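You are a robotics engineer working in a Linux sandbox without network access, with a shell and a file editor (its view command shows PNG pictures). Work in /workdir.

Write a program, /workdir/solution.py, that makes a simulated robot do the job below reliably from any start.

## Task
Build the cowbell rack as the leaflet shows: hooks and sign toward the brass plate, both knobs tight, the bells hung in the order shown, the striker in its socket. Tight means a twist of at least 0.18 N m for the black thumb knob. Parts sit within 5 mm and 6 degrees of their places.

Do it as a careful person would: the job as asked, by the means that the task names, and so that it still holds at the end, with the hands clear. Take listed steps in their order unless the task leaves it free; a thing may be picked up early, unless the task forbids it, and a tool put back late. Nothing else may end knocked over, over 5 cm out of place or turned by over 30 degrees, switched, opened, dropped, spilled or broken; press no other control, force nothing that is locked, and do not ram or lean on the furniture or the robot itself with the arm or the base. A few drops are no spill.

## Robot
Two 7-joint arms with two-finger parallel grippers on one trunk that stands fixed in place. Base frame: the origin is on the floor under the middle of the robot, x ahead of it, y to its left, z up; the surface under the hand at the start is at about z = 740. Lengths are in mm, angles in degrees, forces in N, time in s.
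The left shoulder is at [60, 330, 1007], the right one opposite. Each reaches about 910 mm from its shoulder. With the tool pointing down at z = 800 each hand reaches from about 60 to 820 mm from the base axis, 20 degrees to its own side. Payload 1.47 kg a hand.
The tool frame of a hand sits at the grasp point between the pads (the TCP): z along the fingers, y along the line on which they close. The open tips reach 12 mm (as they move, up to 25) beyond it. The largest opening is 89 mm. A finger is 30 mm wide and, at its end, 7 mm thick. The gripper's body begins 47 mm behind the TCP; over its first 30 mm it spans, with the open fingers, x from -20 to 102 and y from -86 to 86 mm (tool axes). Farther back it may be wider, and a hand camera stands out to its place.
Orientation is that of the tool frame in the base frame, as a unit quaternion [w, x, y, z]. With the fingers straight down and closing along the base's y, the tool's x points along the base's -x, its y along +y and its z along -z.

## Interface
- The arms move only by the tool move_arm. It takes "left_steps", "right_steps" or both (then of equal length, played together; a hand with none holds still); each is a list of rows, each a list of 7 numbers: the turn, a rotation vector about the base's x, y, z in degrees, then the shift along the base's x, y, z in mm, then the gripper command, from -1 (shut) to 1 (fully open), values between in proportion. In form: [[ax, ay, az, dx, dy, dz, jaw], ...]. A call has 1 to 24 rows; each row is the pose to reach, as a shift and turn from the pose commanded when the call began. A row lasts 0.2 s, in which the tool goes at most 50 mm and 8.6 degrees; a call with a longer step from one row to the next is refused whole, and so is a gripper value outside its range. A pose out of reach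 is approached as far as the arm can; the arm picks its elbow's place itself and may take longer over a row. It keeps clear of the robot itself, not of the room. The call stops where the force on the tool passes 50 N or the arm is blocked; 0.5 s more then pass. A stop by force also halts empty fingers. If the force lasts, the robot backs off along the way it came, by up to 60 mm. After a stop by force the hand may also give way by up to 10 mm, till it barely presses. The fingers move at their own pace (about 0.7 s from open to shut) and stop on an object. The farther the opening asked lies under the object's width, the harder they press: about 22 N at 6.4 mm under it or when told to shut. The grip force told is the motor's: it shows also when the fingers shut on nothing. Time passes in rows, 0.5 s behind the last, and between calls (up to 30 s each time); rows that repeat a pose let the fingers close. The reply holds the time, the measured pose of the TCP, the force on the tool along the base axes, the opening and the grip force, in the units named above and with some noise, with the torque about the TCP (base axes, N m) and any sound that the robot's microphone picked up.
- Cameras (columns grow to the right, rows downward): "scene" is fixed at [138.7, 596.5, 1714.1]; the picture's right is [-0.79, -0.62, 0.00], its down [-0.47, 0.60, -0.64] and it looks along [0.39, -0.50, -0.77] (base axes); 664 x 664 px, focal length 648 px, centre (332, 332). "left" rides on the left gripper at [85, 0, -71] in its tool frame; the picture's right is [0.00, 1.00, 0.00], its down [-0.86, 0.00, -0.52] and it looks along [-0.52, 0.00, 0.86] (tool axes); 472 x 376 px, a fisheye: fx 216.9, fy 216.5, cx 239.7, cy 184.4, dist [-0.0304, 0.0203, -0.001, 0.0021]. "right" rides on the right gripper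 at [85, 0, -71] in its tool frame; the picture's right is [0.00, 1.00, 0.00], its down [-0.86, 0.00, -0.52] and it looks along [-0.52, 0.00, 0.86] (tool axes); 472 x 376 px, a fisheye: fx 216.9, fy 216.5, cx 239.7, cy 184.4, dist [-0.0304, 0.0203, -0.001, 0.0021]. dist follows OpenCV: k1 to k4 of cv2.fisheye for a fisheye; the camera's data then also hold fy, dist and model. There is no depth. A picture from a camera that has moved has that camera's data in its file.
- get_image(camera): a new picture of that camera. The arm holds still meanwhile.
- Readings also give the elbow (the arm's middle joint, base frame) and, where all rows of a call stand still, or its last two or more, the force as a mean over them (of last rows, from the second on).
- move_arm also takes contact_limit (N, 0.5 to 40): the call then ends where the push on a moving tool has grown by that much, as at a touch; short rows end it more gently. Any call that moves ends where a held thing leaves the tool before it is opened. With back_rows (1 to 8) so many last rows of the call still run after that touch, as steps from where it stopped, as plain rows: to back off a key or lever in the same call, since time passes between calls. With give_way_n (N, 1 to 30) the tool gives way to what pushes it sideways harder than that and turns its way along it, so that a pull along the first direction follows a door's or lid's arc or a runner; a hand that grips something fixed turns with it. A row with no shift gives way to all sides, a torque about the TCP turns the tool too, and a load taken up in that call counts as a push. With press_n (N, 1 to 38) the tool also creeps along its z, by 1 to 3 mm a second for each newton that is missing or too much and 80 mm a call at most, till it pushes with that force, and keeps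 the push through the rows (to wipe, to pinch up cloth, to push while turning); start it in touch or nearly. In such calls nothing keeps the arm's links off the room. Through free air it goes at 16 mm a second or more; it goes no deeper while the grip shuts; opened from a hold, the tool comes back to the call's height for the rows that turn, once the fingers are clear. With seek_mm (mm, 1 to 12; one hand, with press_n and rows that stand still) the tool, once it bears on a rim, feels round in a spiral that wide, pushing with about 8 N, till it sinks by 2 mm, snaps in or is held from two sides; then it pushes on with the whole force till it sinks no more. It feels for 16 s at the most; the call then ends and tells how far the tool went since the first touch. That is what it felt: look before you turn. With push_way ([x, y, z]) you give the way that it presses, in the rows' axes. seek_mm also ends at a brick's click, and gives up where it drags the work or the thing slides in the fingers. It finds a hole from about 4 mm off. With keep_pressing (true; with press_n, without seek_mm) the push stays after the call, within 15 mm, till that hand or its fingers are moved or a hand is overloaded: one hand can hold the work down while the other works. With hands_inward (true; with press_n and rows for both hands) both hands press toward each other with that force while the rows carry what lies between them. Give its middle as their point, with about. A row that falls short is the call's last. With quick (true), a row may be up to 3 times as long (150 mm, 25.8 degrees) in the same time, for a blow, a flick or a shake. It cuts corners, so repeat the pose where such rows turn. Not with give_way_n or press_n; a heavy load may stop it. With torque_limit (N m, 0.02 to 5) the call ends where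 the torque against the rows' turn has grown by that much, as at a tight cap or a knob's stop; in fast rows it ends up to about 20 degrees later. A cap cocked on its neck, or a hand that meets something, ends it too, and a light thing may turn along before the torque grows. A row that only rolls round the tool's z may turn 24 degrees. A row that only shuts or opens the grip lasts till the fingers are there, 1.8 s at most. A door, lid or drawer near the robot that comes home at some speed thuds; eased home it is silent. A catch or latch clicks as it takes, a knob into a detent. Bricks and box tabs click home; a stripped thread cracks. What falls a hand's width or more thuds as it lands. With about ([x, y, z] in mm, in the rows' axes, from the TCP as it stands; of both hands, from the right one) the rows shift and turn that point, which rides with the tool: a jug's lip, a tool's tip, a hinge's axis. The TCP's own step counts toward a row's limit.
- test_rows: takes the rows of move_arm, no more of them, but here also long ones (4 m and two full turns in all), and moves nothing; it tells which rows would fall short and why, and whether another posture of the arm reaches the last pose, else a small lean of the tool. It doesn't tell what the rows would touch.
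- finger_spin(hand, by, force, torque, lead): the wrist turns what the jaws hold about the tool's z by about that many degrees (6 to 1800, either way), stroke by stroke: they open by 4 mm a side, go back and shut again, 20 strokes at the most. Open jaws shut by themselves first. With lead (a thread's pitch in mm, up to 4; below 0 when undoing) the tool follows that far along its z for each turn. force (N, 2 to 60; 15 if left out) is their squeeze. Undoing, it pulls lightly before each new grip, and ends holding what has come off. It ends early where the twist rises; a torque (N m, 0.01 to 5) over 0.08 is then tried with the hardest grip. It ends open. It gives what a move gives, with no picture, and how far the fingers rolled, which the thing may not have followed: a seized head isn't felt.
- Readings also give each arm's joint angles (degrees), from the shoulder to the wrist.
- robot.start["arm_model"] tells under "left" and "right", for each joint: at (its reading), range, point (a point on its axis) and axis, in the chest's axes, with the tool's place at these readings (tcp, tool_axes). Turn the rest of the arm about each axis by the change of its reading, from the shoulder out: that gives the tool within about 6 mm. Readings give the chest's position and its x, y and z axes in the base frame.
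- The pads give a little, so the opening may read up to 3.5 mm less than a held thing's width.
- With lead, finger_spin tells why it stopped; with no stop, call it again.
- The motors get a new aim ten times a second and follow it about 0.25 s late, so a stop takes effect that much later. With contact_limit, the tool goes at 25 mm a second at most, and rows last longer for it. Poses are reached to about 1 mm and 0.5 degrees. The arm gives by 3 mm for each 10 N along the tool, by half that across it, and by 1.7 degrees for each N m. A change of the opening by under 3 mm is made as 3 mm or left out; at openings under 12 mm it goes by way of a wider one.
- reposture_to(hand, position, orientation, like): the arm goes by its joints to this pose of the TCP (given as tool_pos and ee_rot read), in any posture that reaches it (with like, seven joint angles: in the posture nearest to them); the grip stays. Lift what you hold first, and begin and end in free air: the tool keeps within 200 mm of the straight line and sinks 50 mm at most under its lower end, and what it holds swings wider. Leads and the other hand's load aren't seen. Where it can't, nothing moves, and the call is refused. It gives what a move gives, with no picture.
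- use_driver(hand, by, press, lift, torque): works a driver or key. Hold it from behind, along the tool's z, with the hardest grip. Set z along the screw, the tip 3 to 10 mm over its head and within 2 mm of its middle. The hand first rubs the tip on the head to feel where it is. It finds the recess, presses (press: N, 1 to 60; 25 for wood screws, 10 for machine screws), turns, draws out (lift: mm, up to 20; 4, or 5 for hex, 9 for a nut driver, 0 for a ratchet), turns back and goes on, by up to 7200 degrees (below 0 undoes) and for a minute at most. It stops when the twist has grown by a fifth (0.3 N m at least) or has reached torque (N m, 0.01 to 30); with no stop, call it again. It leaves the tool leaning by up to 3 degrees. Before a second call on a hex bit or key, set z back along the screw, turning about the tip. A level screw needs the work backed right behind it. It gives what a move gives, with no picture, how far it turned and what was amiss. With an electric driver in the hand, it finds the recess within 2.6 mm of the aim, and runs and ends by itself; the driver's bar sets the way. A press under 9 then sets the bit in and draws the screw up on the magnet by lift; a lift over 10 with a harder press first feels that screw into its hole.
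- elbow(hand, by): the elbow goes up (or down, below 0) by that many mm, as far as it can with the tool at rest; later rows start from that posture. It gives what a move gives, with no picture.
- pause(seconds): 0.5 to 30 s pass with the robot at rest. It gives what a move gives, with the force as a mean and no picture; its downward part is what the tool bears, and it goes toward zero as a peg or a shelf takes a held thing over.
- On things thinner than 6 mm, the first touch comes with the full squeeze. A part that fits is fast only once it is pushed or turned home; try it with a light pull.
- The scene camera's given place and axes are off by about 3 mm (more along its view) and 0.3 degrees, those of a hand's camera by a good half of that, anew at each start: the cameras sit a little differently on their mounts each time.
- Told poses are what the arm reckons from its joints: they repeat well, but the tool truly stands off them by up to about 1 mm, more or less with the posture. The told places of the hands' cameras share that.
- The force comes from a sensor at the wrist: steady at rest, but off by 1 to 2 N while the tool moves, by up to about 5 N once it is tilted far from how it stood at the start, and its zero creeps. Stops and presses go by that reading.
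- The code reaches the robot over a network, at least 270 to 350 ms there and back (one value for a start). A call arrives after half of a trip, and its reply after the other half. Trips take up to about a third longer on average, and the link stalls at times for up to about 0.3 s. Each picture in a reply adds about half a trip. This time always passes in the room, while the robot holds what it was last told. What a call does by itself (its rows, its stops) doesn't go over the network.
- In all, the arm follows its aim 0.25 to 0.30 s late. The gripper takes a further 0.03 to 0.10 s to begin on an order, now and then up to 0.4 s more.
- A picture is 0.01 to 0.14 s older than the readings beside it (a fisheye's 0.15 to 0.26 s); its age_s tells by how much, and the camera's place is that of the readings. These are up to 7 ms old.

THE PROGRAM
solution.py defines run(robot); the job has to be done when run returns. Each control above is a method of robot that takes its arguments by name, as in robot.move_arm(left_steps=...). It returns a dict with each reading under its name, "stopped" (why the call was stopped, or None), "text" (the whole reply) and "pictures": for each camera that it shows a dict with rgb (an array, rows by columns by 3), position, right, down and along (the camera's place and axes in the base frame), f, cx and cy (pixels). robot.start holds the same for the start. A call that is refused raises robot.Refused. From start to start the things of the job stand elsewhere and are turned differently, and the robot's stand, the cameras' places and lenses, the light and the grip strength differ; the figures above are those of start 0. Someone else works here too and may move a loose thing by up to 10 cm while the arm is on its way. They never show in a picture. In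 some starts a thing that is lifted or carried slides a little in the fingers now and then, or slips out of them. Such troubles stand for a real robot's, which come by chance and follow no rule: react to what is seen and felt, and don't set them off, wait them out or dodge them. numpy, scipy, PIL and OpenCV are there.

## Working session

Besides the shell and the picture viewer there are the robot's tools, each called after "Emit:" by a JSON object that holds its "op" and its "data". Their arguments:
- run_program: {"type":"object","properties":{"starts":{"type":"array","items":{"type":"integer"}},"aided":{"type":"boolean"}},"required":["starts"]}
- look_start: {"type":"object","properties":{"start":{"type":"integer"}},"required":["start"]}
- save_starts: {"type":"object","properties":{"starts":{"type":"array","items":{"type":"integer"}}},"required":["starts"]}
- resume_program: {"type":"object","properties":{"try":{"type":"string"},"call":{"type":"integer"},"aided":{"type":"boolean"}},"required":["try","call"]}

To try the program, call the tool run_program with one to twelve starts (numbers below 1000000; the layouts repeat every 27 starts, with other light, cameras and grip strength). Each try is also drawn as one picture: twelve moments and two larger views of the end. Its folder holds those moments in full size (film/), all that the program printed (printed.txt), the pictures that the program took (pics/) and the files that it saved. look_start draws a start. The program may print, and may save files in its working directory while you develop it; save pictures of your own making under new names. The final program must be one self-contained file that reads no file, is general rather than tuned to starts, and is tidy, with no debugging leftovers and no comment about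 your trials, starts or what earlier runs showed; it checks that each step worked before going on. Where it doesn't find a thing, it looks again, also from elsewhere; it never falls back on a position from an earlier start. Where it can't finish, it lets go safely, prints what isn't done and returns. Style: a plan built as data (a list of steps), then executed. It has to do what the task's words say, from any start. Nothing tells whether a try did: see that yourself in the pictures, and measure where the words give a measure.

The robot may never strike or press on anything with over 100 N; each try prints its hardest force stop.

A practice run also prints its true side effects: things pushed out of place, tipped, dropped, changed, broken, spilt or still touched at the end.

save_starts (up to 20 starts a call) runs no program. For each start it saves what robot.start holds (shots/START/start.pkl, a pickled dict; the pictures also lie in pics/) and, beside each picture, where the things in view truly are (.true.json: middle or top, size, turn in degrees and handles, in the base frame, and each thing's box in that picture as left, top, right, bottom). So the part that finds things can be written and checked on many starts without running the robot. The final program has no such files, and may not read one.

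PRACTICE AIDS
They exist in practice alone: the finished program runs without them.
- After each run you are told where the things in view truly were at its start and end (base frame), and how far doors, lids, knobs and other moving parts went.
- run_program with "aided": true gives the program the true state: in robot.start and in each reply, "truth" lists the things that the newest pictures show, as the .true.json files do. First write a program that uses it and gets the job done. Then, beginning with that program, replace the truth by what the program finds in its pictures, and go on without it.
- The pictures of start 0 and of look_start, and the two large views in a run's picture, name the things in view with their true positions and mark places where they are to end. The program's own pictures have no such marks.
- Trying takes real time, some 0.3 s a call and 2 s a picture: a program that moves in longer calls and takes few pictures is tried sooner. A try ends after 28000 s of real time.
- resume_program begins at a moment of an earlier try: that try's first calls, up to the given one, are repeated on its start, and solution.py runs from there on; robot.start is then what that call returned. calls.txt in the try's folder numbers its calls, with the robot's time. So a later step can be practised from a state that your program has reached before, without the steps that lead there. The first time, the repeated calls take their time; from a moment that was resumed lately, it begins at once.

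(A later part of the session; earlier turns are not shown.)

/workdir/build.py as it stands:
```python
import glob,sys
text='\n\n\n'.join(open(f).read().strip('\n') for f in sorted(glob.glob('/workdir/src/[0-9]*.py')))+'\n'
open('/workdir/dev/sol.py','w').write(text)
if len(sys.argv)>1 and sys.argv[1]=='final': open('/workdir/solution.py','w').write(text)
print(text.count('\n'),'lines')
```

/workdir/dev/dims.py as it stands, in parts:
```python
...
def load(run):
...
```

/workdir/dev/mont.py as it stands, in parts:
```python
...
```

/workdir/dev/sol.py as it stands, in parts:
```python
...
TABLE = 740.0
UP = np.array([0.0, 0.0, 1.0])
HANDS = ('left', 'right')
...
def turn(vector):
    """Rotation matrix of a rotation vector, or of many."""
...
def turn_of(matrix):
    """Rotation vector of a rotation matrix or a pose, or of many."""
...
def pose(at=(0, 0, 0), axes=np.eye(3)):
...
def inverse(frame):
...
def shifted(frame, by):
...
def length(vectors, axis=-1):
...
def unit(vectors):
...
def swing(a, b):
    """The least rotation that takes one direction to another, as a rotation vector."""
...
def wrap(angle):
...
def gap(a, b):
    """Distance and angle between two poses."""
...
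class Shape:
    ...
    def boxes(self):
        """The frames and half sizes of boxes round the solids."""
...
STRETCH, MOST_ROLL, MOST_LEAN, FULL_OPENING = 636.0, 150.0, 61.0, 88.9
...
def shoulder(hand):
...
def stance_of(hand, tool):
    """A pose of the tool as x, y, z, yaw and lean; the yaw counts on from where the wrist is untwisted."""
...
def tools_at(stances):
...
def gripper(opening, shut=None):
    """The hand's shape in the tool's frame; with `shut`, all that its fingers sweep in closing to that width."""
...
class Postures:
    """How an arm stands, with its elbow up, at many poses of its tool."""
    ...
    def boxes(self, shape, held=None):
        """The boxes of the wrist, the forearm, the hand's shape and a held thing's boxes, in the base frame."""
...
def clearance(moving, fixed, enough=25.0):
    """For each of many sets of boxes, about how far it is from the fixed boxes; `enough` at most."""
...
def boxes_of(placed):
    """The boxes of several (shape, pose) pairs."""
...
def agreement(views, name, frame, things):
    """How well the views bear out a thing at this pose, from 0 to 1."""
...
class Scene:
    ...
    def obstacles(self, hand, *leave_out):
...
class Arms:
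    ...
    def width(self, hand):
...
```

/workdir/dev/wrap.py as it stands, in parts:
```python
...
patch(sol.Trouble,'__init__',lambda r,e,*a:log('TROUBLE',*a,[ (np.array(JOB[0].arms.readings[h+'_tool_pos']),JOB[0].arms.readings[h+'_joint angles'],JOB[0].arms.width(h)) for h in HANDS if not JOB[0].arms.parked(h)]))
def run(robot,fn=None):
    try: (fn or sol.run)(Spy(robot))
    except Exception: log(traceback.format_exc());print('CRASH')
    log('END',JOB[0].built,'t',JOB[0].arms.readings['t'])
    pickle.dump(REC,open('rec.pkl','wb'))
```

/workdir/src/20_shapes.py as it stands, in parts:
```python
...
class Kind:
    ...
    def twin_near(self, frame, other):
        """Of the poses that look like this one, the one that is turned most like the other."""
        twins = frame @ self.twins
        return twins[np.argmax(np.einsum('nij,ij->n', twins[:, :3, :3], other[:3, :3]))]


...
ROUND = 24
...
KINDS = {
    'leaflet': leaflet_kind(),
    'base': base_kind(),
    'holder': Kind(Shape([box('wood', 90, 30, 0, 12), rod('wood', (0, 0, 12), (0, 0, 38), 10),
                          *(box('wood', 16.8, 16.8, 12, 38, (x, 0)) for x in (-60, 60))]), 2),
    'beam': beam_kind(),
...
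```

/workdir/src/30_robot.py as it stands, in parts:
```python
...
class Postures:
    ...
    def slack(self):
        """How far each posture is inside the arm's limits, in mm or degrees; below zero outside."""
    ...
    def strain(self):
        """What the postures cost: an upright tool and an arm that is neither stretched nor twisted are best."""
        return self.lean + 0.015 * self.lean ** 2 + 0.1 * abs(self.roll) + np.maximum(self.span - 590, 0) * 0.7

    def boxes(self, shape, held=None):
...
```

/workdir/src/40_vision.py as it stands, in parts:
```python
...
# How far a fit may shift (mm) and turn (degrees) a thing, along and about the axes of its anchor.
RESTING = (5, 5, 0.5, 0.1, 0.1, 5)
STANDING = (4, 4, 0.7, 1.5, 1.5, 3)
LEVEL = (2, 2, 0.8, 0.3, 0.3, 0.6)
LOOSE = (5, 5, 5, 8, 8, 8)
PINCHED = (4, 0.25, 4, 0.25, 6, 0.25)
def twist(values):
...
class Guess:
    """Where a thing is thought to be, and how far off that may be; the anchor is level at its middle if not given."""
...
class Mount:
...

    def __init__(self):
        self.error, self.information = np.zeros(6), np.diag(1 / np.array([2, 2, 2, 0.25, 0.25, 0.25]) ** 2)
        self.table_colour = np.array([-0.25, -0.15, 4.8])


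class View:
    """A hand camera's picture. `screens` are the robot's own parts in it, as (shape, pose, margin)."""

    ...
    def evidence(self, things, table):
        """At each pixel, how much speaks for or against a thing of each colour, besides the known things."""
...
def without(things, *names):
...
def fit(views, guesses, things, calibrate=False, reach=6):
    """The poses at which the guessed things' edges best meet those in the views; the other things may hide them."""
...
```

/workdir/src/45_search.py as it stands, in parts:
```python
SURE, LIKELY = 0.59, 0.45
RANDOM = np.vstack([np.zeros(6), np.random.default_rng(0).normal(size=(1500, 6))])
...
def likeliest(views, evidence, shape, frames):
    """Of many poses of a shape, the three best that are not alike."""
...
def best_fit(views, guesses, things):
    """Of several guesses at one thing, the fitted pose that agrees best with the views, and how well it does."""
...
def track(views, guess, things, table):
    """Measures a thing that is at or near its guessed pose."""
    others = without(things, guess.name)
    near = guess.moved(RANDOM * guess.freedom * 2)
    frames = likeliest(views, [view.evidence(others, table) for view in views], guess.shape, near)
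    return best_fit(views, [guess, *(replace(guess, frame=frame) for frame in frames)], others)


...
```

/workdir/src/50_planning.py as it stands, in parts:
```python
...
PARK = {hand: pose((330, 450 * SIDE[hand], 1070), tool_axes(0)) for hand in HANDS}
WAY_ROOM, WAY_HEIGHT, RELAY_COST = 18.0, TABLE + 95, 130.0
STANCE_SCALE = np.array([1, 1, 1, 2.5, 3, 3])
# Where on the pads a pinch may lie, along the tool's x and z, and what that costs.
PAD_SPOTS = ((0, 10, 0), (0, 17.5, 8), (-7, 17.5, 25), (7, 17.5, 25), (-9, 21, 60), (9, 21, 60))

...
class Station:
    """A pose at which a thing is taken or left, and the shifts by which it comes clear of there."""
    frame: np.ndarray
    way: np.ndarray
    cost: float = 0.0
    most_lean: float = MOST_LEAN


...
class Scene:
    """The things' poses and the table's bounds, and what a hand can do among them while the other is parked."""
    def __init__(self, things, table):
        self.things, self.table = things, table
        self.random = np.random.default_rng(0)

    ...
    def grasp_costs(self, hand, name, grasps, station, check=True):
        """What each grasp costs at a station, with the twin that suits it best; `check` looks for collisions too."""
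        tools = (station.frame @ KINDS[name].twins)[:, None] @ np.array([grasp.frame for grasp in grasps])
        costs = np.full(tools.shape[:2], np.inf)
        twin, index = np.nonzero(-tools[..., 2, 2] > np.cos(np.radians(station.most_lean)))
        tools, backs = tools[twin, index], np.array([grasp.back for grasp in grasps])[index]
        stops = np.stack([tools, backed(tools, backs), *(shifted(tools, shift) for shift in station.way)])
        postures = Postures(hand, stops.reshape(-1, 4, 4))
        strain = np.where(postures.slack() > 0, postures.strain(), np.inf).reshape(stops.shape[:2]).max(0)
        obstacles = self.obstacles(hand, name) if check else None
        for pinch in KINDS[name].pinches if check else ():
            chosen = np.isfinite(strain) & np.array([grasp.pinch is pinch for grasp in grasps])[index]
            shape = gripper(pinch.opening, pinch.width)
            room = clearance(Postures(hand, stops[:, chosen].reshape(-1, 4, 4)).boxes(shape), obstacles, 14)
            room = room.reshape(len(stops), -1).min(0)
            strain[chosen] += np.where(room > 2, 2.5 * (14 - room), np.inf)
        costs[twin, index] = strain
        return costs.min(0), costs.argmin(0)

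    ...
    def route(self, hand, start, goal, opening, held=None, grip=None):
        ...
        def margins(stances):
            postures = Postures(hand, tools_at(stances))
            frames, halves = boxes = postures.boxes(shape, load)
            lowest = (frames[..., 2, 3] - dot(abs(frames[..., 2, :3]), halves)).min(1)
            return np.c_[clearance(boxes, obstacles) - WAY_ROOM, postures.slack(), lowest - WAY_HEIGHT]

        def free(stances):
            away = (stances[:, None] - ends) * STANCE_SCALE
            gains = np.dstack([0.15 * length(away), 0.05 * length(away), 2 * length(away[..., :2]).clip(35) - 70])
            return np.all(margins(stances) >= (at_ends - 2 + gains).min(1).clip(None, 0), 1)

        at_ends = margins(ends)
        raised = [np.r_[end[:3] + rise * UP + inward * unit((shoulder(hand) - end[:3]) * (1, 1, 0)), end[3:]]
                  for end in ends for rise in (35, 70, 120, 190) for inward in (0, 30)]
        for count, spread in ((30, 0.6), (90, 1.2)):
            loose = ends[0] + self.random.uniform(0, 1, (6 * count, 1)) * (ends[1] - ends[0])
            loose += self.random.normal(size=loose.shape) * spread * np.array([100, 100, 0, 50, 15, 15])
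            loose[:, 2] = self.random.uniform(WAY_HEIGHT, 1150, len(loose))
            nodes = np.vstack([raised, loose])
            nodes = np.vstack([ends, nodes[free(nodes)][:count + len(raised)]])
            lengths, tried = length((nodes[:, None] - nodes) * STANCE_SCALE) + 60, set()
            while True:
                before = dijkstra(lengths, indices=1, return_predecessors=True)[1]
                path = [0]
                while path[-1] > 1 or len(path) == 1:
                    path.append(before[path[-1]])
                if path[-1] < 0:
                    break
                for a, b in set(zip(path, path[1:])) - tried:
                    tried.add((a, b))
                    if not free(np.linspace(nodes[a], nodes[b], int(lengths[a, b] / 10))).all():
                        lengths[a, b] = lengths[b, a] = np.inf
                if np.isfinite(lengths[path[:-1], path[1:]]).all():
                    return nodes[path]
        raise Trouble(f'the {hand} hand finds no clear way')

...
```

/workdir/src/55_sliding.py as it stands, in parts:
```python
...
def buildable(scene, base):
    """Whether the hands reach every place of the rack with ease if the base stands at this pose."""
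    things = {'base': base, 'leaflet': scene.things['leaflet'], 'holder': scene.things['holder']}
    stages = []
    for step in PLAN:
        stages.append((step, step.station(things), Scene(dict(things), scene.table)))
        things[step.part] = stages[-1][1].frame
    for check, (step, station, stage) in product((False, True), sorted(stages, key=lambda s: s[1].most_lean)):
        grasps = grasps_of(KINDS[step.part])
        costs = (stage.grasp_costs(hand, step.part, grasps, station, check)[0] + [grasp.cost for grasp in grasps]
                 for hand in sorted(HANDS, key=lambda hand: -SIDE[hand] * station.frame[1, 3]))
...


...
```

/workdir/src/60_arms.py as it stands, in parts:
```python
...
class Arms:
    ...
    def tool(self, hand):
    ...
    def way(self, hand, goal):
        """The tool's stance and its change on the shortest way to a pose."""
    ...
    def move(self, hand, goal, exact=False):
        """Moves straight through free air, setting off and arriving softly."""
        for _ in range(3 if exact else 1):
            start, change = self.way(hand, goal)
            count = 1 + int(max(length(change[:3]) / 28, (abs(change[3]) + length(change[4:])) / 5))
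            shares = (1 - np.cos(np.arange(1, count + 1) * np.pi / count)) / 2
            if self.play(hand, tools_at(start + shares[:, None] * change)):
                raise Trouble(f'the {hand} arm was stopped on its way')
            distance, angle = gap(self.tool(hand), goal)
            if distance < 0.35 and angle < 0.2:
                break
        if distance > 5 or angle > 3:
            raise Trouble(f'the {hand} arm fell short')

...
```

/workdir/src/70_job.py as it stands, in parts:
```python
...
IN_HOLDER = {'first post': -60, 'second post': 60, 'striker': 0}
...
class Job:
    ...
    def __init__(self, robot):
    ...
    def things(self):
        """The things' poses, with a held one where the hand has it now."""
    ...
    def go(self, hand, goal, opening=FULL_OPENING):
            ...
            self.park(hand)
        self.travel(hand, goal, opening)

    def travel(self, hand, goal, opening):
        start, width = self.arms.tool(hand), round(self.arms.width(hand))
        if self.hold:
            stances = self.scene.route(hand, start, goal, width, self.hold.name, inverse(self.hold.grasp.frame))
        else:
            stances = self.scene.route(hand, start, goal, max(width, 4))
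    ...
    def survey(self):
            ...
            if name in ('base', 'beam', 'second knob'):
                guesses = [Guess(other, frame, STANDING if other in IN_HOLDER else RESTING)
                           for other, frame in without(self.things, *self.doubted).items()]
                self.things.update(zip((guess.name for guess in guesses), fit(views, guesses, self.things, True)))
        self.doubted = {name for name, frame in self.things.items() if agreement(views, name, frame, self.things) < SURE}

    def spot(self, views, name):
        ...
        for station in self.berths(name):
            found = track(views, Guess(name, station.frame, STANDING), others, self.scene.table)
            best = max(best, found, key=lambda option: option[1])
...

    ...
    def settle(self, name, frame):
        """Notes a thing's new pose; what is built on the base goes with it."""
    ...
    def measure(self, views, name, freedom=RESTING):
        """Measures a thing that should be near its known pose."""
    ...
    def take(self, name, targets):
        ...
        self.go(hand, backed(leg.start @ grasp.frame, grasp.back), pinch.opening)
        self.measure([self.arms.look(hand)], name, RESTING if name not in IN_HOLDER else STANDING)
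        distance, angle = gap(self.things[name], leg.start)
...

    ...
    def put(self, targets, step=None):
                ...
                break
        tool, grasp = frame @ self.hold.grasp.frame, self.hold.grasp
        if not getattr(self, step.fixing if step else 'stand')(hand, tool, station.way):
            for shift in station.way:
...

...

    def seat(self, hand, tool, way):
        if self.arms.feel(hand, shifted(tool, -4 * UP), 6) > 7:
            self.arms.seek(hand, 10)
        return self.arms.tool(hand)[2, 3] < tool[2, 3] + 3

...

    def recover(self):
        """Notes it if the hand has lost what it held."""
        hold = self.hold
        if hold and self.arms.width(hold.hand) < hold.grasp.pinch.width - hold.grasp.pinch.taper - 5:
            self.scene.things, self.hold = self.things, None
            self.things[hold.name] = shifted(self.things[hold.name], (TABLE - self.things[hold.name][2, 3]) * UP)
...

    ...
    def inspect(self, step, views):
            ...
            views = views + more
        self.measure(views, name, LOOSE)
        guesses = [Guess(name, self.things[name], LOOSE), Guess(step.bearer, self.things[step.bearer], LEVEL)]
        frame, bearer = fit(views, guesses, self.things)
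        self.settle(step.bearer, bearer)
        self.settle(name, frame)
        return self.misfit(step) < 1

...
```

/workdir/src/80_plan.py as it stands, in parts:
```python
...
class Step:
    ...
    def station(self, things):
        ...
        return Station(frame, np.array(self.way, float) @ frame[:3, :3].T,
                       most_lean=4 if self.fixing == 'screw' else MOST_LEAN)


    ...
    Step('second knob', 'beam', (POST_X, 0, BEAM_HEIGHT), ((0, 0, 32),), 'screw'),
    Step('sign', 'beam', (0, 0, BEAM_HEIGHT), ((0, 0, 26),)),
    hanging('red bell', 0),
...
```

View /workdir/v/m.png

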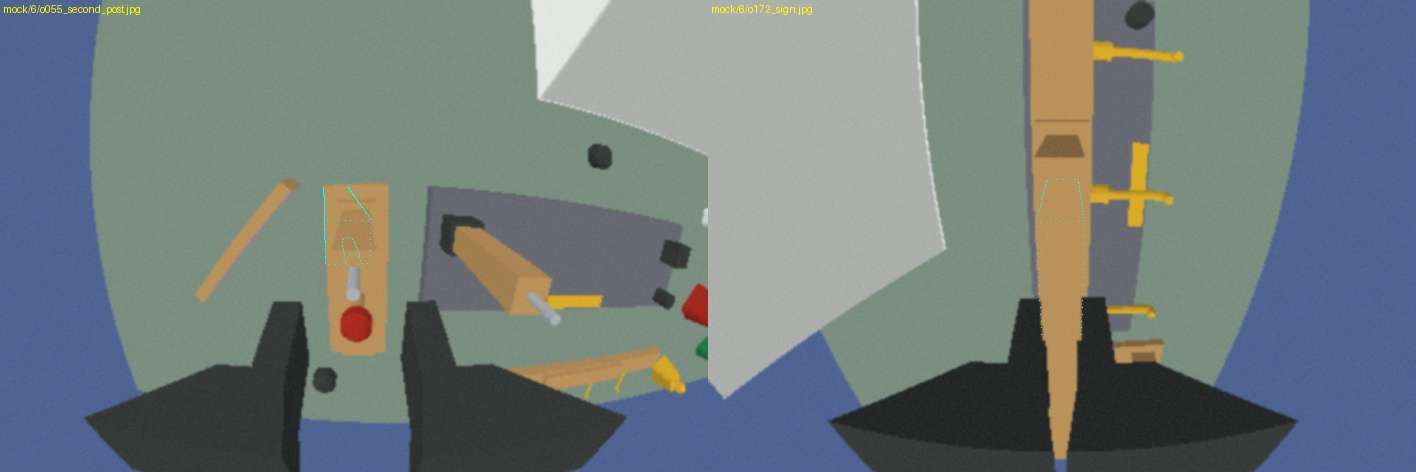

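```bash
cd /workdir && python - <<'E'
import re
def sub(f,a,b,n=1):
    p='src/'+f;t=open(p).read();assert t.count(a)>=1,(f,a);open(p,'w').write(t.replace(a,b) if n==0 else t.replace(a,b,n))
sub('20_shapes.py','''        twins = frame @ self.twins
''','''        if self.folds == ROUND:
            return pose(frame[:3, 3], turn(swing(other[:3, 2], frame[:3, 2])) @ other[:3, :3])
        twins = frame @ self.twins
''')
sub('45_search.py','''    """Measures a thing that is at or near its guessed pose."""
    others = without(things, guess.name)
    near = guess.moved(RANDOM * guess.freedom * 2)
    frames = likeliest(views, [view.evidence(others, table) for view in views], guess.shape, near)
    return best_fit(views, [guess, *(replace(guess, frame=frame) for frame in frames)], others)
''','''    """Measures a thing that is at or near its guessed pose; only clear evidence moves it far from there."""
    others = without(things, guess.name)
    frame, score = best_fit(views, [guess], others)
    if score < SURE + 0.15:
        near = guess.moved(RANDOM * [2 * free * (free > 1) for free in guess.freedom])
        frames = likeliest(views, [view.evidence(others, table) for view in views], guess.shape, near)
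        moved = best_fit(views, [replace(guess, frame=frame) for frame in frames], others)
        frame, score = moved if moved[1] > max(score + 0.08, SURE - 0.05) else (frame, score)
    return KINDS[guess.name].twin_near(frame, guess.frame), score
''')
sub('40_vision.py','STANDING = (4, 4, 0.7, 1.5, 1.5, 3)\n','')
sub('70_job.py','''                guesses = [Guess(other, frame, STANDING if other in IN_HOLDER else RESTING)
                           for other, frame in without(self.things, *self.doubted).items()]
''','''                guesses = [Guess(*thing) for thing in without(self.things, 'leaflet', *self.doubted).items()]
                for mount in self.arms.mounts.values():
                    mount.forget()
''')
sub('70_job.py','Guess(name, station.frame, STANDING)','Guess(name, station.frame)')
sub('70_job.py',"name, RESTING if name not in IN_HOLDER else STANDING)","name)")
sub('40_vision.py','''    def __init__(self):
        self.error, self.information = np.zeros(6), np.diag(1 / np.array([2, 2, 2, 0.25, 0.25, 0.25]) ** 2)
        self.table_colour = np.array([-0.25, -0.15, 4.8])
''','''    def __init__(self):
        self.error, self.table_colour = np.zeros(6), np.array([-0.25, -0.15, 4.8])
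        self.forget()

    def forget(self):
        self.information = np.diag(1 / np.array([2, 2, 2, 0.25, 0.25, 0.25]) ** 2)
''')
sub('80_plan.py',"((0, 0, 26),))","((0, 0, 26), (0, 38, 26)))")
sub('80_plan.py',"most_lean=4 if self.fixing == 'screw' else MOST_LEAN)","spun=self.fixing == 'screw')")
sub('50_planning.py','''    """A pose at which a thing is taken or left, and the shifts by which it comes clear of there."""''','''    """A pose at which a thing is taken or left, the shifts by which it comes clear, and if it is spun there."""''')
sub('50_planning.py','most_lean: float = MOST_LEAN','spun: bool = False')
sub('50_planning.py','''        twin, index = np.nonzero(-tools[..., 2, 2] > np.cos(np.radians(station.most_lean)))
''','''        centred = np.array([length(grasp.frame[:2, 3]) < 2 and grasp.frame[2, 2] < -0.997 for grasp in grasps])
        twin, index = np.nonzero((-tools[..., 2, 2] > np.cos(np.radians(MOST_LEAN))) & (centred | (not station.spun)))
''')
sub('55_sliding.py','key=lambda s: s[1].most_lean','key=lambda s: not s[1].spun')
sub('70_job.py','''        tool, grasp = frame @ self.hold.grasp.frame, self.hold.grasp
        if not getattr''','''        tool, grasp = frame @ self.hold.grasp.frame, self.hold.grasp
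        if not getattr''')
sub('70_job.py','''    def seat(self, hand, tool, way):
''','''    def seat(self, hand, tool, way):
        self.arms.move(hand, shifted(tool, way[0]), exact=True)
''')
sub('60_arms.py','''        for _ in range(3 if exact else 1):
            start, change = self.way(hand, goal)
''','''        for _ in range(3 if exact else 1):
            distance, angle = gap(self.tool(hand), goal)
            if distance < 0.35 and angle < 0.2:
                break
            start, change = self.way(hand, goal)
''')
sub('60_arms.py','''            distance, angle = gap(self.tool(hand), goal)
            if distance < 0.35 and angle < 0.2:
                break
        if distance > 5''','''        distance, angle = gap(self.tool(hand), goal)
        if distance > 5''')
E
python build.py && cat >> dev/mock.py <<'E'
        print('   mount err',[np.r_[(e:=inverse(m.mount[h])@twist(W.JOB[0].arms.mounts[h].error))[:3,3],turn_of(e)*10].round(1) for h in HANDS])
E
cat dev/par.sh; dev/par.sh dev/mock.py 6 2 7 3
```

```text
1638 lines
#!/bin/bash
# usage: par.sh script a b c ... : splits the arguments over two processes
s=$1; shift; n=$(( ($#+1)/2 )); export OMP_NUM_THREADS=1 OPENBLAS_NUM_THREADS=1
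python $s "${@:1:$n}" > /tmp/a.txt 2>&1 & python $s "${@:$((n+1))}" > /tmp/b.txt 2>&1; wait; cat /tmp/a.txt /tmp/b.txt
Not done: first knob, second knob, sign, red bell, yellow bell, green bell, white bell, striker - the right hand finds no clear way
CRASH
6 3 calls 199 sim 352 cpu 73 {'TROUBLE': 9, 'RELAY': 23}
   mount err [array([-0.1, -0.2,  1.5,  0. ,  0.1, -0. ]), array([-0.1, -0.1,  1.5, -0.1,  0.2, -0. ])]
Not done: sign, red bell, yellow bell, green bell, white bell, striker - the left hand finds no clear way
2 5 calls 179 sim 659 cpu 51 {'TROUBLE': 8, 'RELAY': 4}
   mount err [array([-0. ,  0.2,  0.7,  0.3,  0. ,  0. ]), array([ 0. , -0.1,  0.6, -0.1,  0. , -0. ])]
Not done: second knob, sign, red bell, yellow bell, green bell, white bell, striker - the left hand finds no clear way
7 4 calls 156 sim 469 cpu 50 {'TROUBLE': 8, 'RELAY': 11, 'FIND': 1, 'stroke': 1}
   mount err [array([ 0.1, -0.1,  0.7, -0.1, -0.1,  0. ]), array([-0. , -0. ,  0.6,  0.1,  0. , -0.1])]
Not done: sign, red bell, yellow bell, green bell, white bell, striker - the sign is not to be found
3 5 calls 590 sim 1681 cpu 246 {'TROUBLE': 8, 'RELAY': 2, 'FIND': 9, 'stroke': 1, 'MOCK': 85}
   mount err [array([-0. ,  0.3, -0.9,  0.2,  0. ,  0. ]), array([ 0. , -0.1, -1. , -0.3,  0.1,  0. ])]
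```

```bash
cd /workdir && cat > dev/lg.sh <<'E'
#!/bin/bash
# lg.sh file from-pattern nlines : compact log excerpt
awk -v p="$2" -v n="$3" 'f||$0~p{f=1; if(c++<n) print}' "$1" | sed -E 's/ +/ /g; s/np.float64//g; s/array//g; s/\[0, 0, 0, 0, 0, 0, 0\]//; s/F \[0, 0, 0\]//' | cut -c1-${4:-190}
E
chmod +x dev/lg.sh; dev/lg.sh mock/6/log.txt "STEP first knob" 14; echo; dev/lg.sh mock/2/log.txt "STEP sign" 14; echo;  dev/lg.sh mock/3/log.txt "STEP sign" 24; tail -12 mock/6/log.txt | cut -c1-150
```

```text
[95 26s] STEP first knob
[95 27s] plan first knob left pinch (0, 0, 9) from [700.4 128.9 768.8 -34.6 -0. 0. ] to [449.2 91.5 770. -30. 0. 0. ] RELAY
[100 28s] track first knob 1 0.78 [707.5 124.3 738.7] [ 0. 0. 145.4] moved [-0.3 0.5 -0.1] [ 0. 0. -0.] | truth d[ 0.5 -0.3 1.3] yaw 129 tilt 0
[102 28s] move_arm left {'contact_limit': 5} [700.1 129.4 768.7]  w 45.99999999999999 
[105 28s] track first knob 1 0.72 [707.3 124.5 768.5] [ 0. 0. 145.4] moved [-0.1 0.1 -0.3] [ 0. 0. -0.] | truth d[ 0.6 -0.5 1.5] yaw 129 tilt 0
[105 29s] plan first knob held left pinch (0, 0, 9) from [700.1 129.4 798.7 -34.6 -0. 0. ] to [449.3 91.4 770.3 -30. -0. -0. ] RELAY
[109 30s] track first knob 1 0.72 [457. 87. 770.] [ 0.1 -0. 150. ] moved [ 0. 0. -0.] [0. 0. 0.] | truth d[ 0.7 -0.4 1.5] yaw 134 tilt 0
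[110 30s] move_arm left {'contact_limit': 3} [449.3 91.4 768.7]  w 27 the force on the tool changed 
[113 30s] track first knob 1 0.78 [457.2 86.9 738.5] [ 0. -0. 150.] moved [ 0.2 -0.1 0.1] [0. 0. 0.] | truth d[ 0.5 -0.4 1.5] yaw 134 tilt 0
[113 32s] plan first knob right pinch (0, 0, 9) from [463.5 93.3 768.5 45. 0. 0. ] to [463.4 93.4 770. 45. -0. 0. ] RELAY
[116 33s] TROUBLE the right hand finds no clear way []
[116 35s] plan first knob right pinch (0, 0, 9) from [463.5 93.3 768.5 45. 0. 0. ] to [463.4 93.4 770. 45. -0. 0. ] RELAY
[120 35s] track first knob 1 0.77 [457.1 86.2 738.6] [ -0. 0. -135.] moved [-0. -0.8 0.1] [-0. 0. 0.] | truth d[0.6 0.4 1.4] yaw 134 tilt 0
[122 35s] move_arm right {'contact_limit': 5} [463.5 92.5 768.6]  w 45.99999999999999 

[161 28s] STEP sign
[161 30s] plan sign left pinch (0, 0, 34) from [689. 317. 790.9 1. -0. -0. ] to [647. 352. 791.5 0. 0. -0. ] RELAY
[166 30s] track sign 1 0.87 [688.6 317. 739.4] [-0. -0. 1.] moved [-0.4 0. 0. ] [-0. -0. 0.] | truth d[0.4 0. 0.6] yaw 1 tilt 0
[168 30s] move_arm left {'contact_limit': 5} [688.6 317. 790.9]  w 30.0 
[171 30s] track sign 1 0.85 [688.5 317. 769.3] [-0. -0.2 1. ] moved [-0.1 -0. -0. ] [-0. -0.1 0. ] | truth d[0.5 0. 0.7] yaw 1 tilt 0
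[171 32s] plan sign held left pinch (0, 0, 34) from [688.6 317. 820.9 1. -0. -0. ] to [647.2 352. 791.5 -0. 0. 0.1] RELAY
[173 32s] track sign 1 0.85 [647. 352. 770.] [-0. -0. 0.] moved [-0. -0. -0.] [-0. -0. 0.] | truth d[0.5 0. 0.7] yaw 0 tilt 0
[174 32s] move_arm left {'contact_limit': 3} [647.2 352. 791.1]  w 11 the force on the tool changed 
[177 32s] track sign 1 0.87 [647. 352. 739.6] [-0. 0. -0.] moved [-0. 0. 0.1] [-0. 0. -0.] | truth d[0.5 0. 0.6] yaw 0 tilt 0
[177 32s] plan sign left pinch (0, 0, 34) from [638.3 352. 788.8 180. -0. -30. ] to [678.2 -26.8 977. 99.1 -29.7 -4.5] 
[177 33s] TROUBLE the left hand finds no clear way [(([647.3, 352. , 828.1]), , (30.0))]
[177 33s] plan sign left pinch (0, 0, 34) from [638.3 352. 788.8 180. -0. -30. ] to [678.2 -26.8 977. 99.1 -29.7 -4.5] 
[177 34s] TROUBLE the left hand finds no clear way [(([647.3, 352. , 828.1]), , (30.0))]
[177 36s] plan sign left pinch (0, 0, 34) from [638.3 352. 788.8 180. -0. -30. ] to [678.2 -26.8 977. 99.1 -29.7 -4.5] 

[184 34s] STEP sign
[184 34s] plan sign left pinch (0, 0, 34) from [543. 248.4 792.1 -12. 2.1 9.8] to [622.7 -51.2 980.5 111.6 -9.4 -3.9] 
[188 35s] track sign 1 0.86 [540.5 248.9 740.9] [ 0. 0. -12.] moved [ 0.4 -0.1 0. ] [-0. 0. 0.1] | truth d[-0.5 0.1 -0.9] yaw -12 tilt 0
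[190 35s] move_arm left {'contact_limit': 5} [543.5 248.3 792.1]  w 30.0 
[193 35s] track sign 1 0.86 [540.3 248.9 770.9] [ 0. 0. -12.] moved [-0.1 0. -0. ] [-0. 0. -0.] | truth d[-0.3 0.1 -0.9] yaw -12 tilt 0
[193 35s] plan sign held left pinch (0, 0, 34) from [543.5 248.3 822.1 -12. 2.1 9.8] to [622.6 -51.1 980.5 111.6 -9.4 -3.9] 
[196 35s] track sign 1 0.87 [588.5 -68. 955.2] [ -0.2 -0.1 111.6] moved [-0. 0. 0.] [-0. 0. 0.] | truth d[ 0.1 -0.3 -0.9] yaw 112 tilt 0
[196 35s] track beam 1 0.81 [623.8 -53.5 911.3] [ -0.1 0. 111.6] moved [-0.2 0.6 -0. ] [-0. 0.2 -0. ] | truth d[ 0.2 -0.4 -0.8] yaw 112 tilt 0
[199 35s] move_arm left {'contact_limit': 6} [622.6 -50.5 980.2]  w 11 the force on the tool changed 
[208 36s] track sign 2 0.72 [631.8 -50.9 921.2] [ -3. -4.3 111.5] moved [ 6.2 1.9 -7.9] [ 1.6 -4.1 -0. ] | truth d[-6.1 -2.2 7. ] yaw 112 tilt 0
[208 36s] misfit sign 3.54 [-0.1 -8.8 9.2] [-4.3 -0.1 0. ]
[208 37s] plan sign right pinch (0, 0, 34) from [628.1 -52. 972. 111.6 1.5 -4.2] to [623.4 -53.6 981. 111.6 -0.2 -0.2] 
[214 37s] track sign 1 0.59 [629.9 -52.2 920.7] [ -3.1 -4.3 111.6] moved [-2. -1.6 -0. ] [ 0. -0. 0.] | truth d[-4.1 -0.9 7.5] yaw 112 tilt 0
[216 37s] move_arm right {'contact_limit': 5} [626.1 -53.6 972. ]  w 30.0 
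[220 37s] track sign 1 0.56 [600.4 -76.7 926.3] [-21.9 8.6 109.7] moved [ 3. -2.8 -21.7] [-18. -7.1 -1.4] | truth d[-4.4 2.9 29.4] yaw 112 tilt 0
[220 37s] plan sign held right pinch (0, 0, 34) from [590.7 -67.5 997.9 111.6 1.5 -4.2] to [ 627.9 -65.3 1001.2 111.5 17.9 6.9] 
[222 38s] track sign 1 0.57 [587.8 -66.6 955. ] [ 1.3 -1.1 111.7] moved [-0.1 0.4 -0.4] [1.5 0.6 0.1] | truth d[ 1.4 -6. 29.7] yaw 111 tilt 0
[222 38s] track beam 1 0.71 [623.9 -53.7 911.5] [ -0.3 0.1 111.6] moved [ 0.2 0.1 -0. ] [-0. 0.1 0. ] | truth d[ 0.1 -0.2 -1. ] yaw 112 tilt 0
[224 38s] track sign 1 0.57 [588.1 -66.7 955. ] [ 1. -0.8 111.7] moved [-0.1 0.4 -0.4] [1.2 0.5 0.1] | truth d[ 1.2 -5.6 30.3] yaw 111 tilt 0
[224 39s] track beam 1 0.70 [623.9 -53.7 911.5] [ -0.2 0.2 111.6] moved [0. 0. 0.] [-0. 0.1 0. ] | truth d[ 0.1 -0.3 -1. ] yaw 112 tilt 0
[227 39s] move_arm right {'contact_limit': 6} [627.6 -63.7 998.7]  w 11 
[232 39s] MOCK collision -1.5 [ 625.2 -81.4 1022. ]
[232 39s] MOCK collision -2.8 [ 626.1 -81. 1020.4]
[232 39s] MOCK collision -2.8 [ 626.1 -81. 1020.4]
    job.park(hand)
    ~~~~~~~~^^^^^^
  File "/workdir/dev/sol.py", line 1293, in park
    self.travel(hand, PARK[hand], FULL_OPENING)
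    ~~~~~~~~~~~^^^^^^^^^^^^^^^^^^^^^^^^^^^^^^^^
  File "/workdir/dev/sol.py", line 1285, in travel
    stances = self.scene.route(hand, start, goal, width, self.hold.name, inverse(self.hold.grasp.frame))
  File "/workdir/dev/sol.py", line 1053, in route
    raise Trouble(f'the {hand} hand finds no clear way')
sol.Trouble: the right hand finds no clear way

[199 73s] END ['first post', 'second post', 'beam'] t 352
```

```bash
cd /workdir && python - <<'E'
def sub(f,a,b,n=1):
    p=f if '/' in f else 'src/'+f;t=open(p).read();assert t.count(a)>=1,(f,a);open(p,'w').write(t.replace(a,b) if n==0 else t.replace(a,b,n))
sub('dev/wrap.py','def run(robot','''_route=sol.Scene.route
def route(s,*a):
    try: return _route(s,*a)
    except Trouble:
        pickle.dump((dict(s.things),s.table,a),open(f'route{N[0]}.pkl','wb'));raise
sol.Scene.route=route
def run(robot''')
sub('50_planning.py','((0, 10, 0), (0, 17.5, 8), (-7, 17.5, 25), (7, 17.5, 25), (-9, 21, 60), (9, 21, 60))','((0, 10, 0), (0, 18.5, 8), (-7, 18.5, 25), (7, 18.5, 25), (-9, 21, 60), (9, 21, 60))')
sub('40_vision.py','RESTING = (5, 5, 0.5, 0.1, 0.1, 5)','RESTING = (5, 5, 0.03, 0.03, 0.03, 5)')
E
cat > dev/sub.py <<'E'
def sub(f,a,b,n=1):
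    p='/workdir/'+(f if '/' in f else 'src/'+f);t=open(p).read();assert t.count(a)>=1,(f,a);open(p,'w').write(t.replace(a,b) if n==0 else t.replace(a,b,n))
E
python build.py; python dev/mont.py v/m.png 1 1 mock/3/o208_sign.jpg;  dev/par.sh dev/mock.py 2 7; ls mock/*/route*
```

```text
1638 lines
Not done: sign, red bell, yellow bell, green bell, white bell, striker - the left hand finds no clear way
2 5 calls 173 sim 651 cpu 49 {'TROUBLE': 8, 'RELAY': 4}
   mount err [array([ 0. ,  0.2,  0.2,  0.1, -0. , -0. ]), array([ 0.1,  0. , -0. ,  0.1, -0. , -0.1])]
Not done: second knob, sign, red bell, yellow bell, green bell, white bell, striker - the right hand finds no clear way
7 4 calls 167 sim 497 cpu 53 {'TROUBLE': 8, 'RELAY': 11, 'FIND': 1, 'stroke': 1}
   mount err [array([ 0.1, -0. ,  0. , -0.1, -0.1,  0. ]), array([ 0. ,  0. , -0.1,  0.1, -0. , -0.1])]
mock/2/route171.pkl
mock/7/route154.pkl
mock/7/route167.pkl
```

View /workdir/v/m.png

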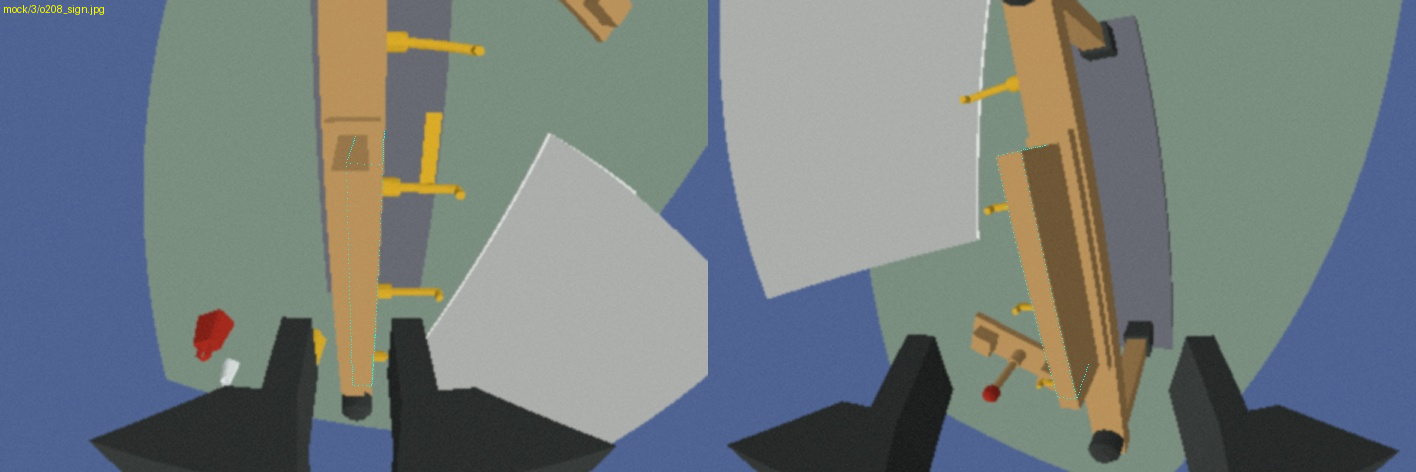

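```bash
cd /workdir && cat > dev/t_route.py <<'E'
from data import *
for f in sys.argv[1:]:
    T,tb,a=pickle.load(open(f,'rb'));s=Scene(T,tb);hand,start,goal,op,*r=a;held,grip=r or (None,None)
    ob=s.obstacles(hand,held);load=held and boxes_of([(KINDS[held].shape,grip)])
    for e in (start,goal):
        st=stance_of(hand,e);print(f,hand,held,op,st)
        for rise,inw in ((0,0),(10,0),(35,0),(35,30),(70,30),(120,30)):
            x=np.r_[st[:3]+rise*UP+inw*unit((shoulder(hand)-st[:3])*(1,1,0)),st[3:]];P=Postures(hand,tools_at(x[None]));print('   ',rise,inw,clearance(P.boxes(gripper(op),load),ob),'span',P.span,'near',P.nearness,'roll',P.roll,'pitch',P.pitch)
    try: print(s.route(*a))
    except Trouble as e: print(e)
E
python dev/t_route.py mock/2/route171.pkl mock/7/route154.pkl;  dev/lg.sh mock/7/log.txt "STEP second knob" 30 | grep -E "plan|TROUB|FIND"
```

```text
mock/2/route171.pkl left None 30 [646.92 351.99 829.58   0.02   0.02  -0.07]
    0 0 [15.97] span [515.74] near [511.03] roll [-2.11] pitch [51.03]
    10 0 [25.] span [517.18] near [511.03] roll [-2.11] pitch [52.31]
    35 0 [25.] span [521.61] near [511.03] roll [-2.11] pitch [55.6]
    35 30 [25.] span [492.25] near [481.03] roll [-2.11] pitch [52.68]
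    70 30 [25.] span [500.85] near [481.03] roll [-2.11] pitch [57.62]
    120 30 [25.] span [517.01] near [481.03] roll [-2.12] pitch [64.95]
mock/2/route171.pkl left None 30 [611.69 351.96 835.13 180.03   0.02 -30.  ]
    0 0 [16.94] span [463.54] near [459.78] roll [63.63] pitch [15.]
    10 0 [25.] span [413.87] near [411.86] roll [107.24] pitch [8.95]
    35 0 [25.] span [373.18] near [370.62] roll [151.55] pitch [5.68]
    35 30 [25.] span [366.76] near [362.6] roll [125.28] pitch [7.84]
    70 30 [25.] span [341.77] near [333.52] roll [169.84] pitch [9.03]
    120 30 [25.] span [355.41] near [332.99] roll [174.24] pitch [17.93]
the left hand finds no clear way
mock/7/route154.pkl left second knob 27 [653.02 332.94 797.5    3.99   0.     0.  ]
    0 0 [23.7] span [518.39] near [517.03] roll [3.7] pitch [47.85]
    10 0 [25.] span [519.21] near [517.03] roll [3.7] pitch [49.05]
    35 0 [25.] span [522.09] near [517.03] roll [3.7] pitch [52.16]
    35 30 [25.] span [492.4] near [487.03] roll [3.7] pitch [48.98]
    70 30 [25.] span [498.76] near [487.03] roll [3.7] pitch [53.71]
    120 30 [25.] span [511.87] near [487.03] roll [3.7] pitch [60.79]
mock/7/route154.pkl left second knob 27 [507.16 -38.15 797.64 -45.     0.15   0.15]
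    0 0 [16.88] span [505.56] near [504.14] roll [-5.51] pitch [46.6]
    10 0 [8.39] span [506.41] near [504.14] roll [-5.51] pitch [47.84]
    35 0 [4.66] span [509.38] near [504.14] roll [-5.51] pitch [51.]
    35 30 [20.49] span [479.71] near [474.14] roll [-5.51] pitch [48.02]
    70 30 [20.58] span [486.26] near [474.14] roll [-5.51] pitch [52.84]
    120 30 [25.] span [499.74] near [474.14] roll [-5.51] pitch [60.02]
the left hand finds no clear way
[145 32s] plan second knob left pinch (0, 0, 9) from [653.1 332.8 767.5 4. 0. 0. ] to [507. -38. 767.5 -45. 0. 0. ] RELAY
[154 34s] plan second knob held left pinch (0, 0, 9) from [653. 332.9 797.5 4. 0. 0. ] to [507.2 -38.2 767.6 -45. 0.2 0.2] RELAY
[154 35s] TROUBLE the left hand finds no clear way [(([653. , 332.9, 797.5]), , 27)]
[154 36s] plan second knob held left pinch (0, 0, 9) from [653. 332.9 797.5 4. 0. 0. ] to [507.2 -38.2 767.6 -45. 0.2 0.2] RELAY
[154 37s] TROUBLE the left hand finds no clear way [(([653. , 332.9, 797.5]), , 27)]
[154 38s] plan second knob held left pinch (0, 0, 9) from [653. 332.9 797.5 4. 0. 0. ] to [507.2 -38.2 767.6 -45. 0.2 0.2] RELAY
[154 39s] TROUBLE the left hand finds no clear way [(([653. , 332.9, 797.5]), , 27)]
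[154 40s] plan second knob held left pinch (0, 0, 9) from [653. 332.9 797.5 4. 0. 0. ] to [507.2 -38.2 767.6 -45. 0.2 0.2] RELAY
[154 41s] TROUBLE the left hand finds no clear way [(([653. , 332.9, 797.5]), , 27)]
[154 43s] plan second knob held left pinch (0, 0, 9) from [653. 332.9 797.5 4. 0. 0. ] to [507.2 -38.2 767.6 -45. 0.2 0.2] RELAY
[154 44s] TROUBLE the left hand finds no clear way [(([653. , 332.9, 797.5]), , 27)]
[154 45s] plan second knob held left pinch (0, 0, 9) from [653. 332.9 797.5 4. 0. 0. ] to [507.2 -38.2 767.6 -45. 0.2 0.2] RELAY
[154 46s] TROUBLE the left hand finds no clear way [(([653. , 332.9, 797.5]), , 27)]
[154 47s] plan second knob held left pinch (0, 0, 9) from [653. 332.9 797.5 4. 0. 0. ] to [507.2 -38.2 767.6 -45. 0.2 0.2] RELAY
[154 48s] TROUBLE the left hand finds no clear way [(([653. , 332.9, 797.5]), , 27)]
[154 49s] plan second knob held left pinch (0, 0, 9) from [653. 332.9 797.5 4. 0. 0. ] to [507.2 -38.2 767.6 -45. 0.2 0.2] RELAY
[163 52s] plan second knob right pinch (0, 0, 9) from [507.1 -38.1 767.3 30. 0. 0. ] to [ 673.5 -291.7 955.8 6. 0.1 0.2] 
[167 53s] TROUBLE the right hand finds no clear way []
```

```bash
cd /workdir && python - <<'E'
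import sys;sys.path.insert(0,'dev')
from sub import sub
sub('30_robot.py','''        return self.lean + 0.015 * self.lean ** 2 + 0.1 * abs(self.roll) + np.maximum(self.span - 590, 0) * 0.7
''','''        return (self.lean + 0.015 * self.lean ** 2 + 0.1 * abs(self.roll)
                + 0.7 * (self.span - 590).clip(0) + 4 * (30 - self.pitch).clip(0))
''')
sub('50_planning.py','''        self.things, self.table = things, table
''','''        self.things, self.table, self.dead_ends = things, table, []
''')
sub('50_planning.py','''        strain = np.where(postures.slack() > 0, postures.strain(), np.inf).reshape(stops.shape[:2]).max(0)
''','''        strain = np.where(postures.slack() > 0, postures.strain(), np.inf).reshape(stops.shape[:2]).max(0)
        for dead_end in (tool for arm, tool in self.dead_ends if arm == hand):
            strain += 150 * np.any(length(((stops - dead_end) @ np.diag([60, 60, 60, 1])), (-2, -1)) < 40, 0)
''')
sub('50_planning.py','''            room = room.reshape(len(stops), -1).min(0)
            strain[chosen] += np.where(room > 2, 2.5 * (14 - room), np.inf)
''','''            room = room.reshape(len(stops), -1).min(0)
            overhead = clearance(Postures(hand, shifted(stops[1, chosen], 45 * UP)).boxes(shape), obstacles, 14)
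            strain[chosen] += np.where(room > 2, 2.5 * (14 - room) + 3 * (14 - overhead), np.inf)
''')
sub('50_planning.py','''clearance(boxes, obstacles) - WAY_ROOM, postures''','''clearance(boxes, obstacles), postures''')
sub('50_planning.py','''        def free(stances):
''','''        def free(stances, room):
''')
sub('50_planning.py','''(at_ends - 2 + gains).min(1).clip(None, 0), 1)''','''(at_ends - 2 + gains).min(1).clip(None, (room, 0, 0)), 1)''')
sub('50_planning.py','''        for count, spread in ((30, 0.6), (90, 1.2)):
            loose = ends[0] + self.random.uniform(0, 1, (6 * count, 1)) * (ends[1] - ends[0])
''','''        for count, spread, room in ((30, 0.6, 18), (90, 1.2, 18), (90, 0.4, 8), (120, 1, 5)):
            loose = ends[0] + self.random.uniform(-0.2, 1.2, (6 * count, 1)).clip(0, 1) * (ends[1] - ends[0])
''')
sub('50_planning.py','nodes[free(nodes)]','nodes[free(nodes, room)]')
sub('50_planning.py','int(lengths[a, b] / 10))).all()','int(lengths[a, b] / 10)), room).all()')
sub('50_planning.py','WAY_ROOM, WAY_HEIGHT, RELAY_COST = 18.0, TABLE + 95, 130.0','WAY_HEIGHT, RELAY_COST = TABLE + 95, 130.0')
sub('70_job.py','''        self.travel(hand, goal, opening)

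''','''        try:
            self.travel(hand, goal, opening)
        except Trouble:
            self.scene.dead_ends += [] if self.lost() else [(hand, goal)]
            raise

''')
sub('70_job.py','''    def recover(self):
        """Notes it if the hand has lost what it held."""
        hold = self.hold
        if hold and self.arms.width(hold.hand) < hold.grasp.pinch.width - hold.grasp.pinch.taper - 5:
''','''    def lost(self):
        """Whether the hand has lost what it held."""
        hold = self.hold
        return hold and self.arms.width(hold.hand) < hold.grasp.pinch.width - hold.grasp.pinch.taper - 5

    def recover(self):
        hold = self.hold
        if self.lost():
''')
sub('40_vision.py','LOOSE = (5, 5, 5, 8, 8, 8)','SEATED = (1, 1, 1, 1, 1, 2)\nLOOSE = (5, 5, 5, 8, 8, 8)')
sub('70_job.py','''        self.measure(views, name, LOOSE)
        guesses = [Guess(name, self.things[name], LOOSE), Guess(step.bearer, self.things[step.bearer], LEVEL)]
        frame, bearer = fit(views, guesses, self.things)
        self.settle(step.bearer, bearer)
''','''        guesses = [Guess(name, self.things[name], SEATED), Guess(step.bearer, self.things[step.bearer], LEVEL)]
        frame, bearer = fit(views, guesses, self.things)
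        if agreement(views, name, frame, self.things) < SURE:
            self.measure(views, name, LOOSE)
            frame, bearer = fit(views, [Guess(name, self.things[name], SEATED), guesses[1]], self.things)
        self.settle(step.bearer, bearer)
''')
E
python build.py;python dev/t_route.py mock/2/route171.pkl mock/7/route154.pkl | grep -v "^  "; dev/par.sh dev/mock.py 2 7 3 6 | grep -v mount
```

```text
1653 lines
mock/2/route171.pkl left None 30 [646.92 351.99 829.58   0.02   0.02  -0.07]
mock/2/route171.pkl left None 30 [611.69 351.96 835.13 180.03   0.02 -30.  ]
the left hand finds no clear way
mock/7/route154.pkl left second knob 27 [653.02 332.94 797.5    3.99   0.     0.  ]
mock/7/route154.pkl left second knob 27 [507.16 -38.15 797.64 -45.     0.15   0.15]
[[653.02 332.94 797.5    3.99   0.     0.  ]
 [623.02 332.79 867.5    3.99   0.     0.  ]
 [451.56 -15.19 865.77 -51.46   4.32  -4.53]
 [507.16 -38.15 797.64 -45.     0.15   0.15]]
Not done: sign, red bell, yellow bell, green bell, white bell, striker - the work makes no headway
2 5 calls 488 sim 1159 cpu 83 {'TROUBLE': 1, 'RELAY': 4}
Not done: sign, red bell, yellow bell, green bell, white bell, striker - no hand can bring the sign to its place
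7 5 calls 228 sim 762 cpu 64 {'TROUBLE': 8, 'RELAY': 6, 'FIND': 1, 'stroke': 1}
3 11 calls 315 sim 953 cpu 53 {'RELAY': 2, 'FIND': 1, 'stroke': 1}
Not done: sign, red bell, yellow bell, green bell, white bell, striker - no hand can bring the sign to its place
6 5 calls 259 sim 806 cpu 61 {'TROUBLE': 8, 'FIND': 1}
```

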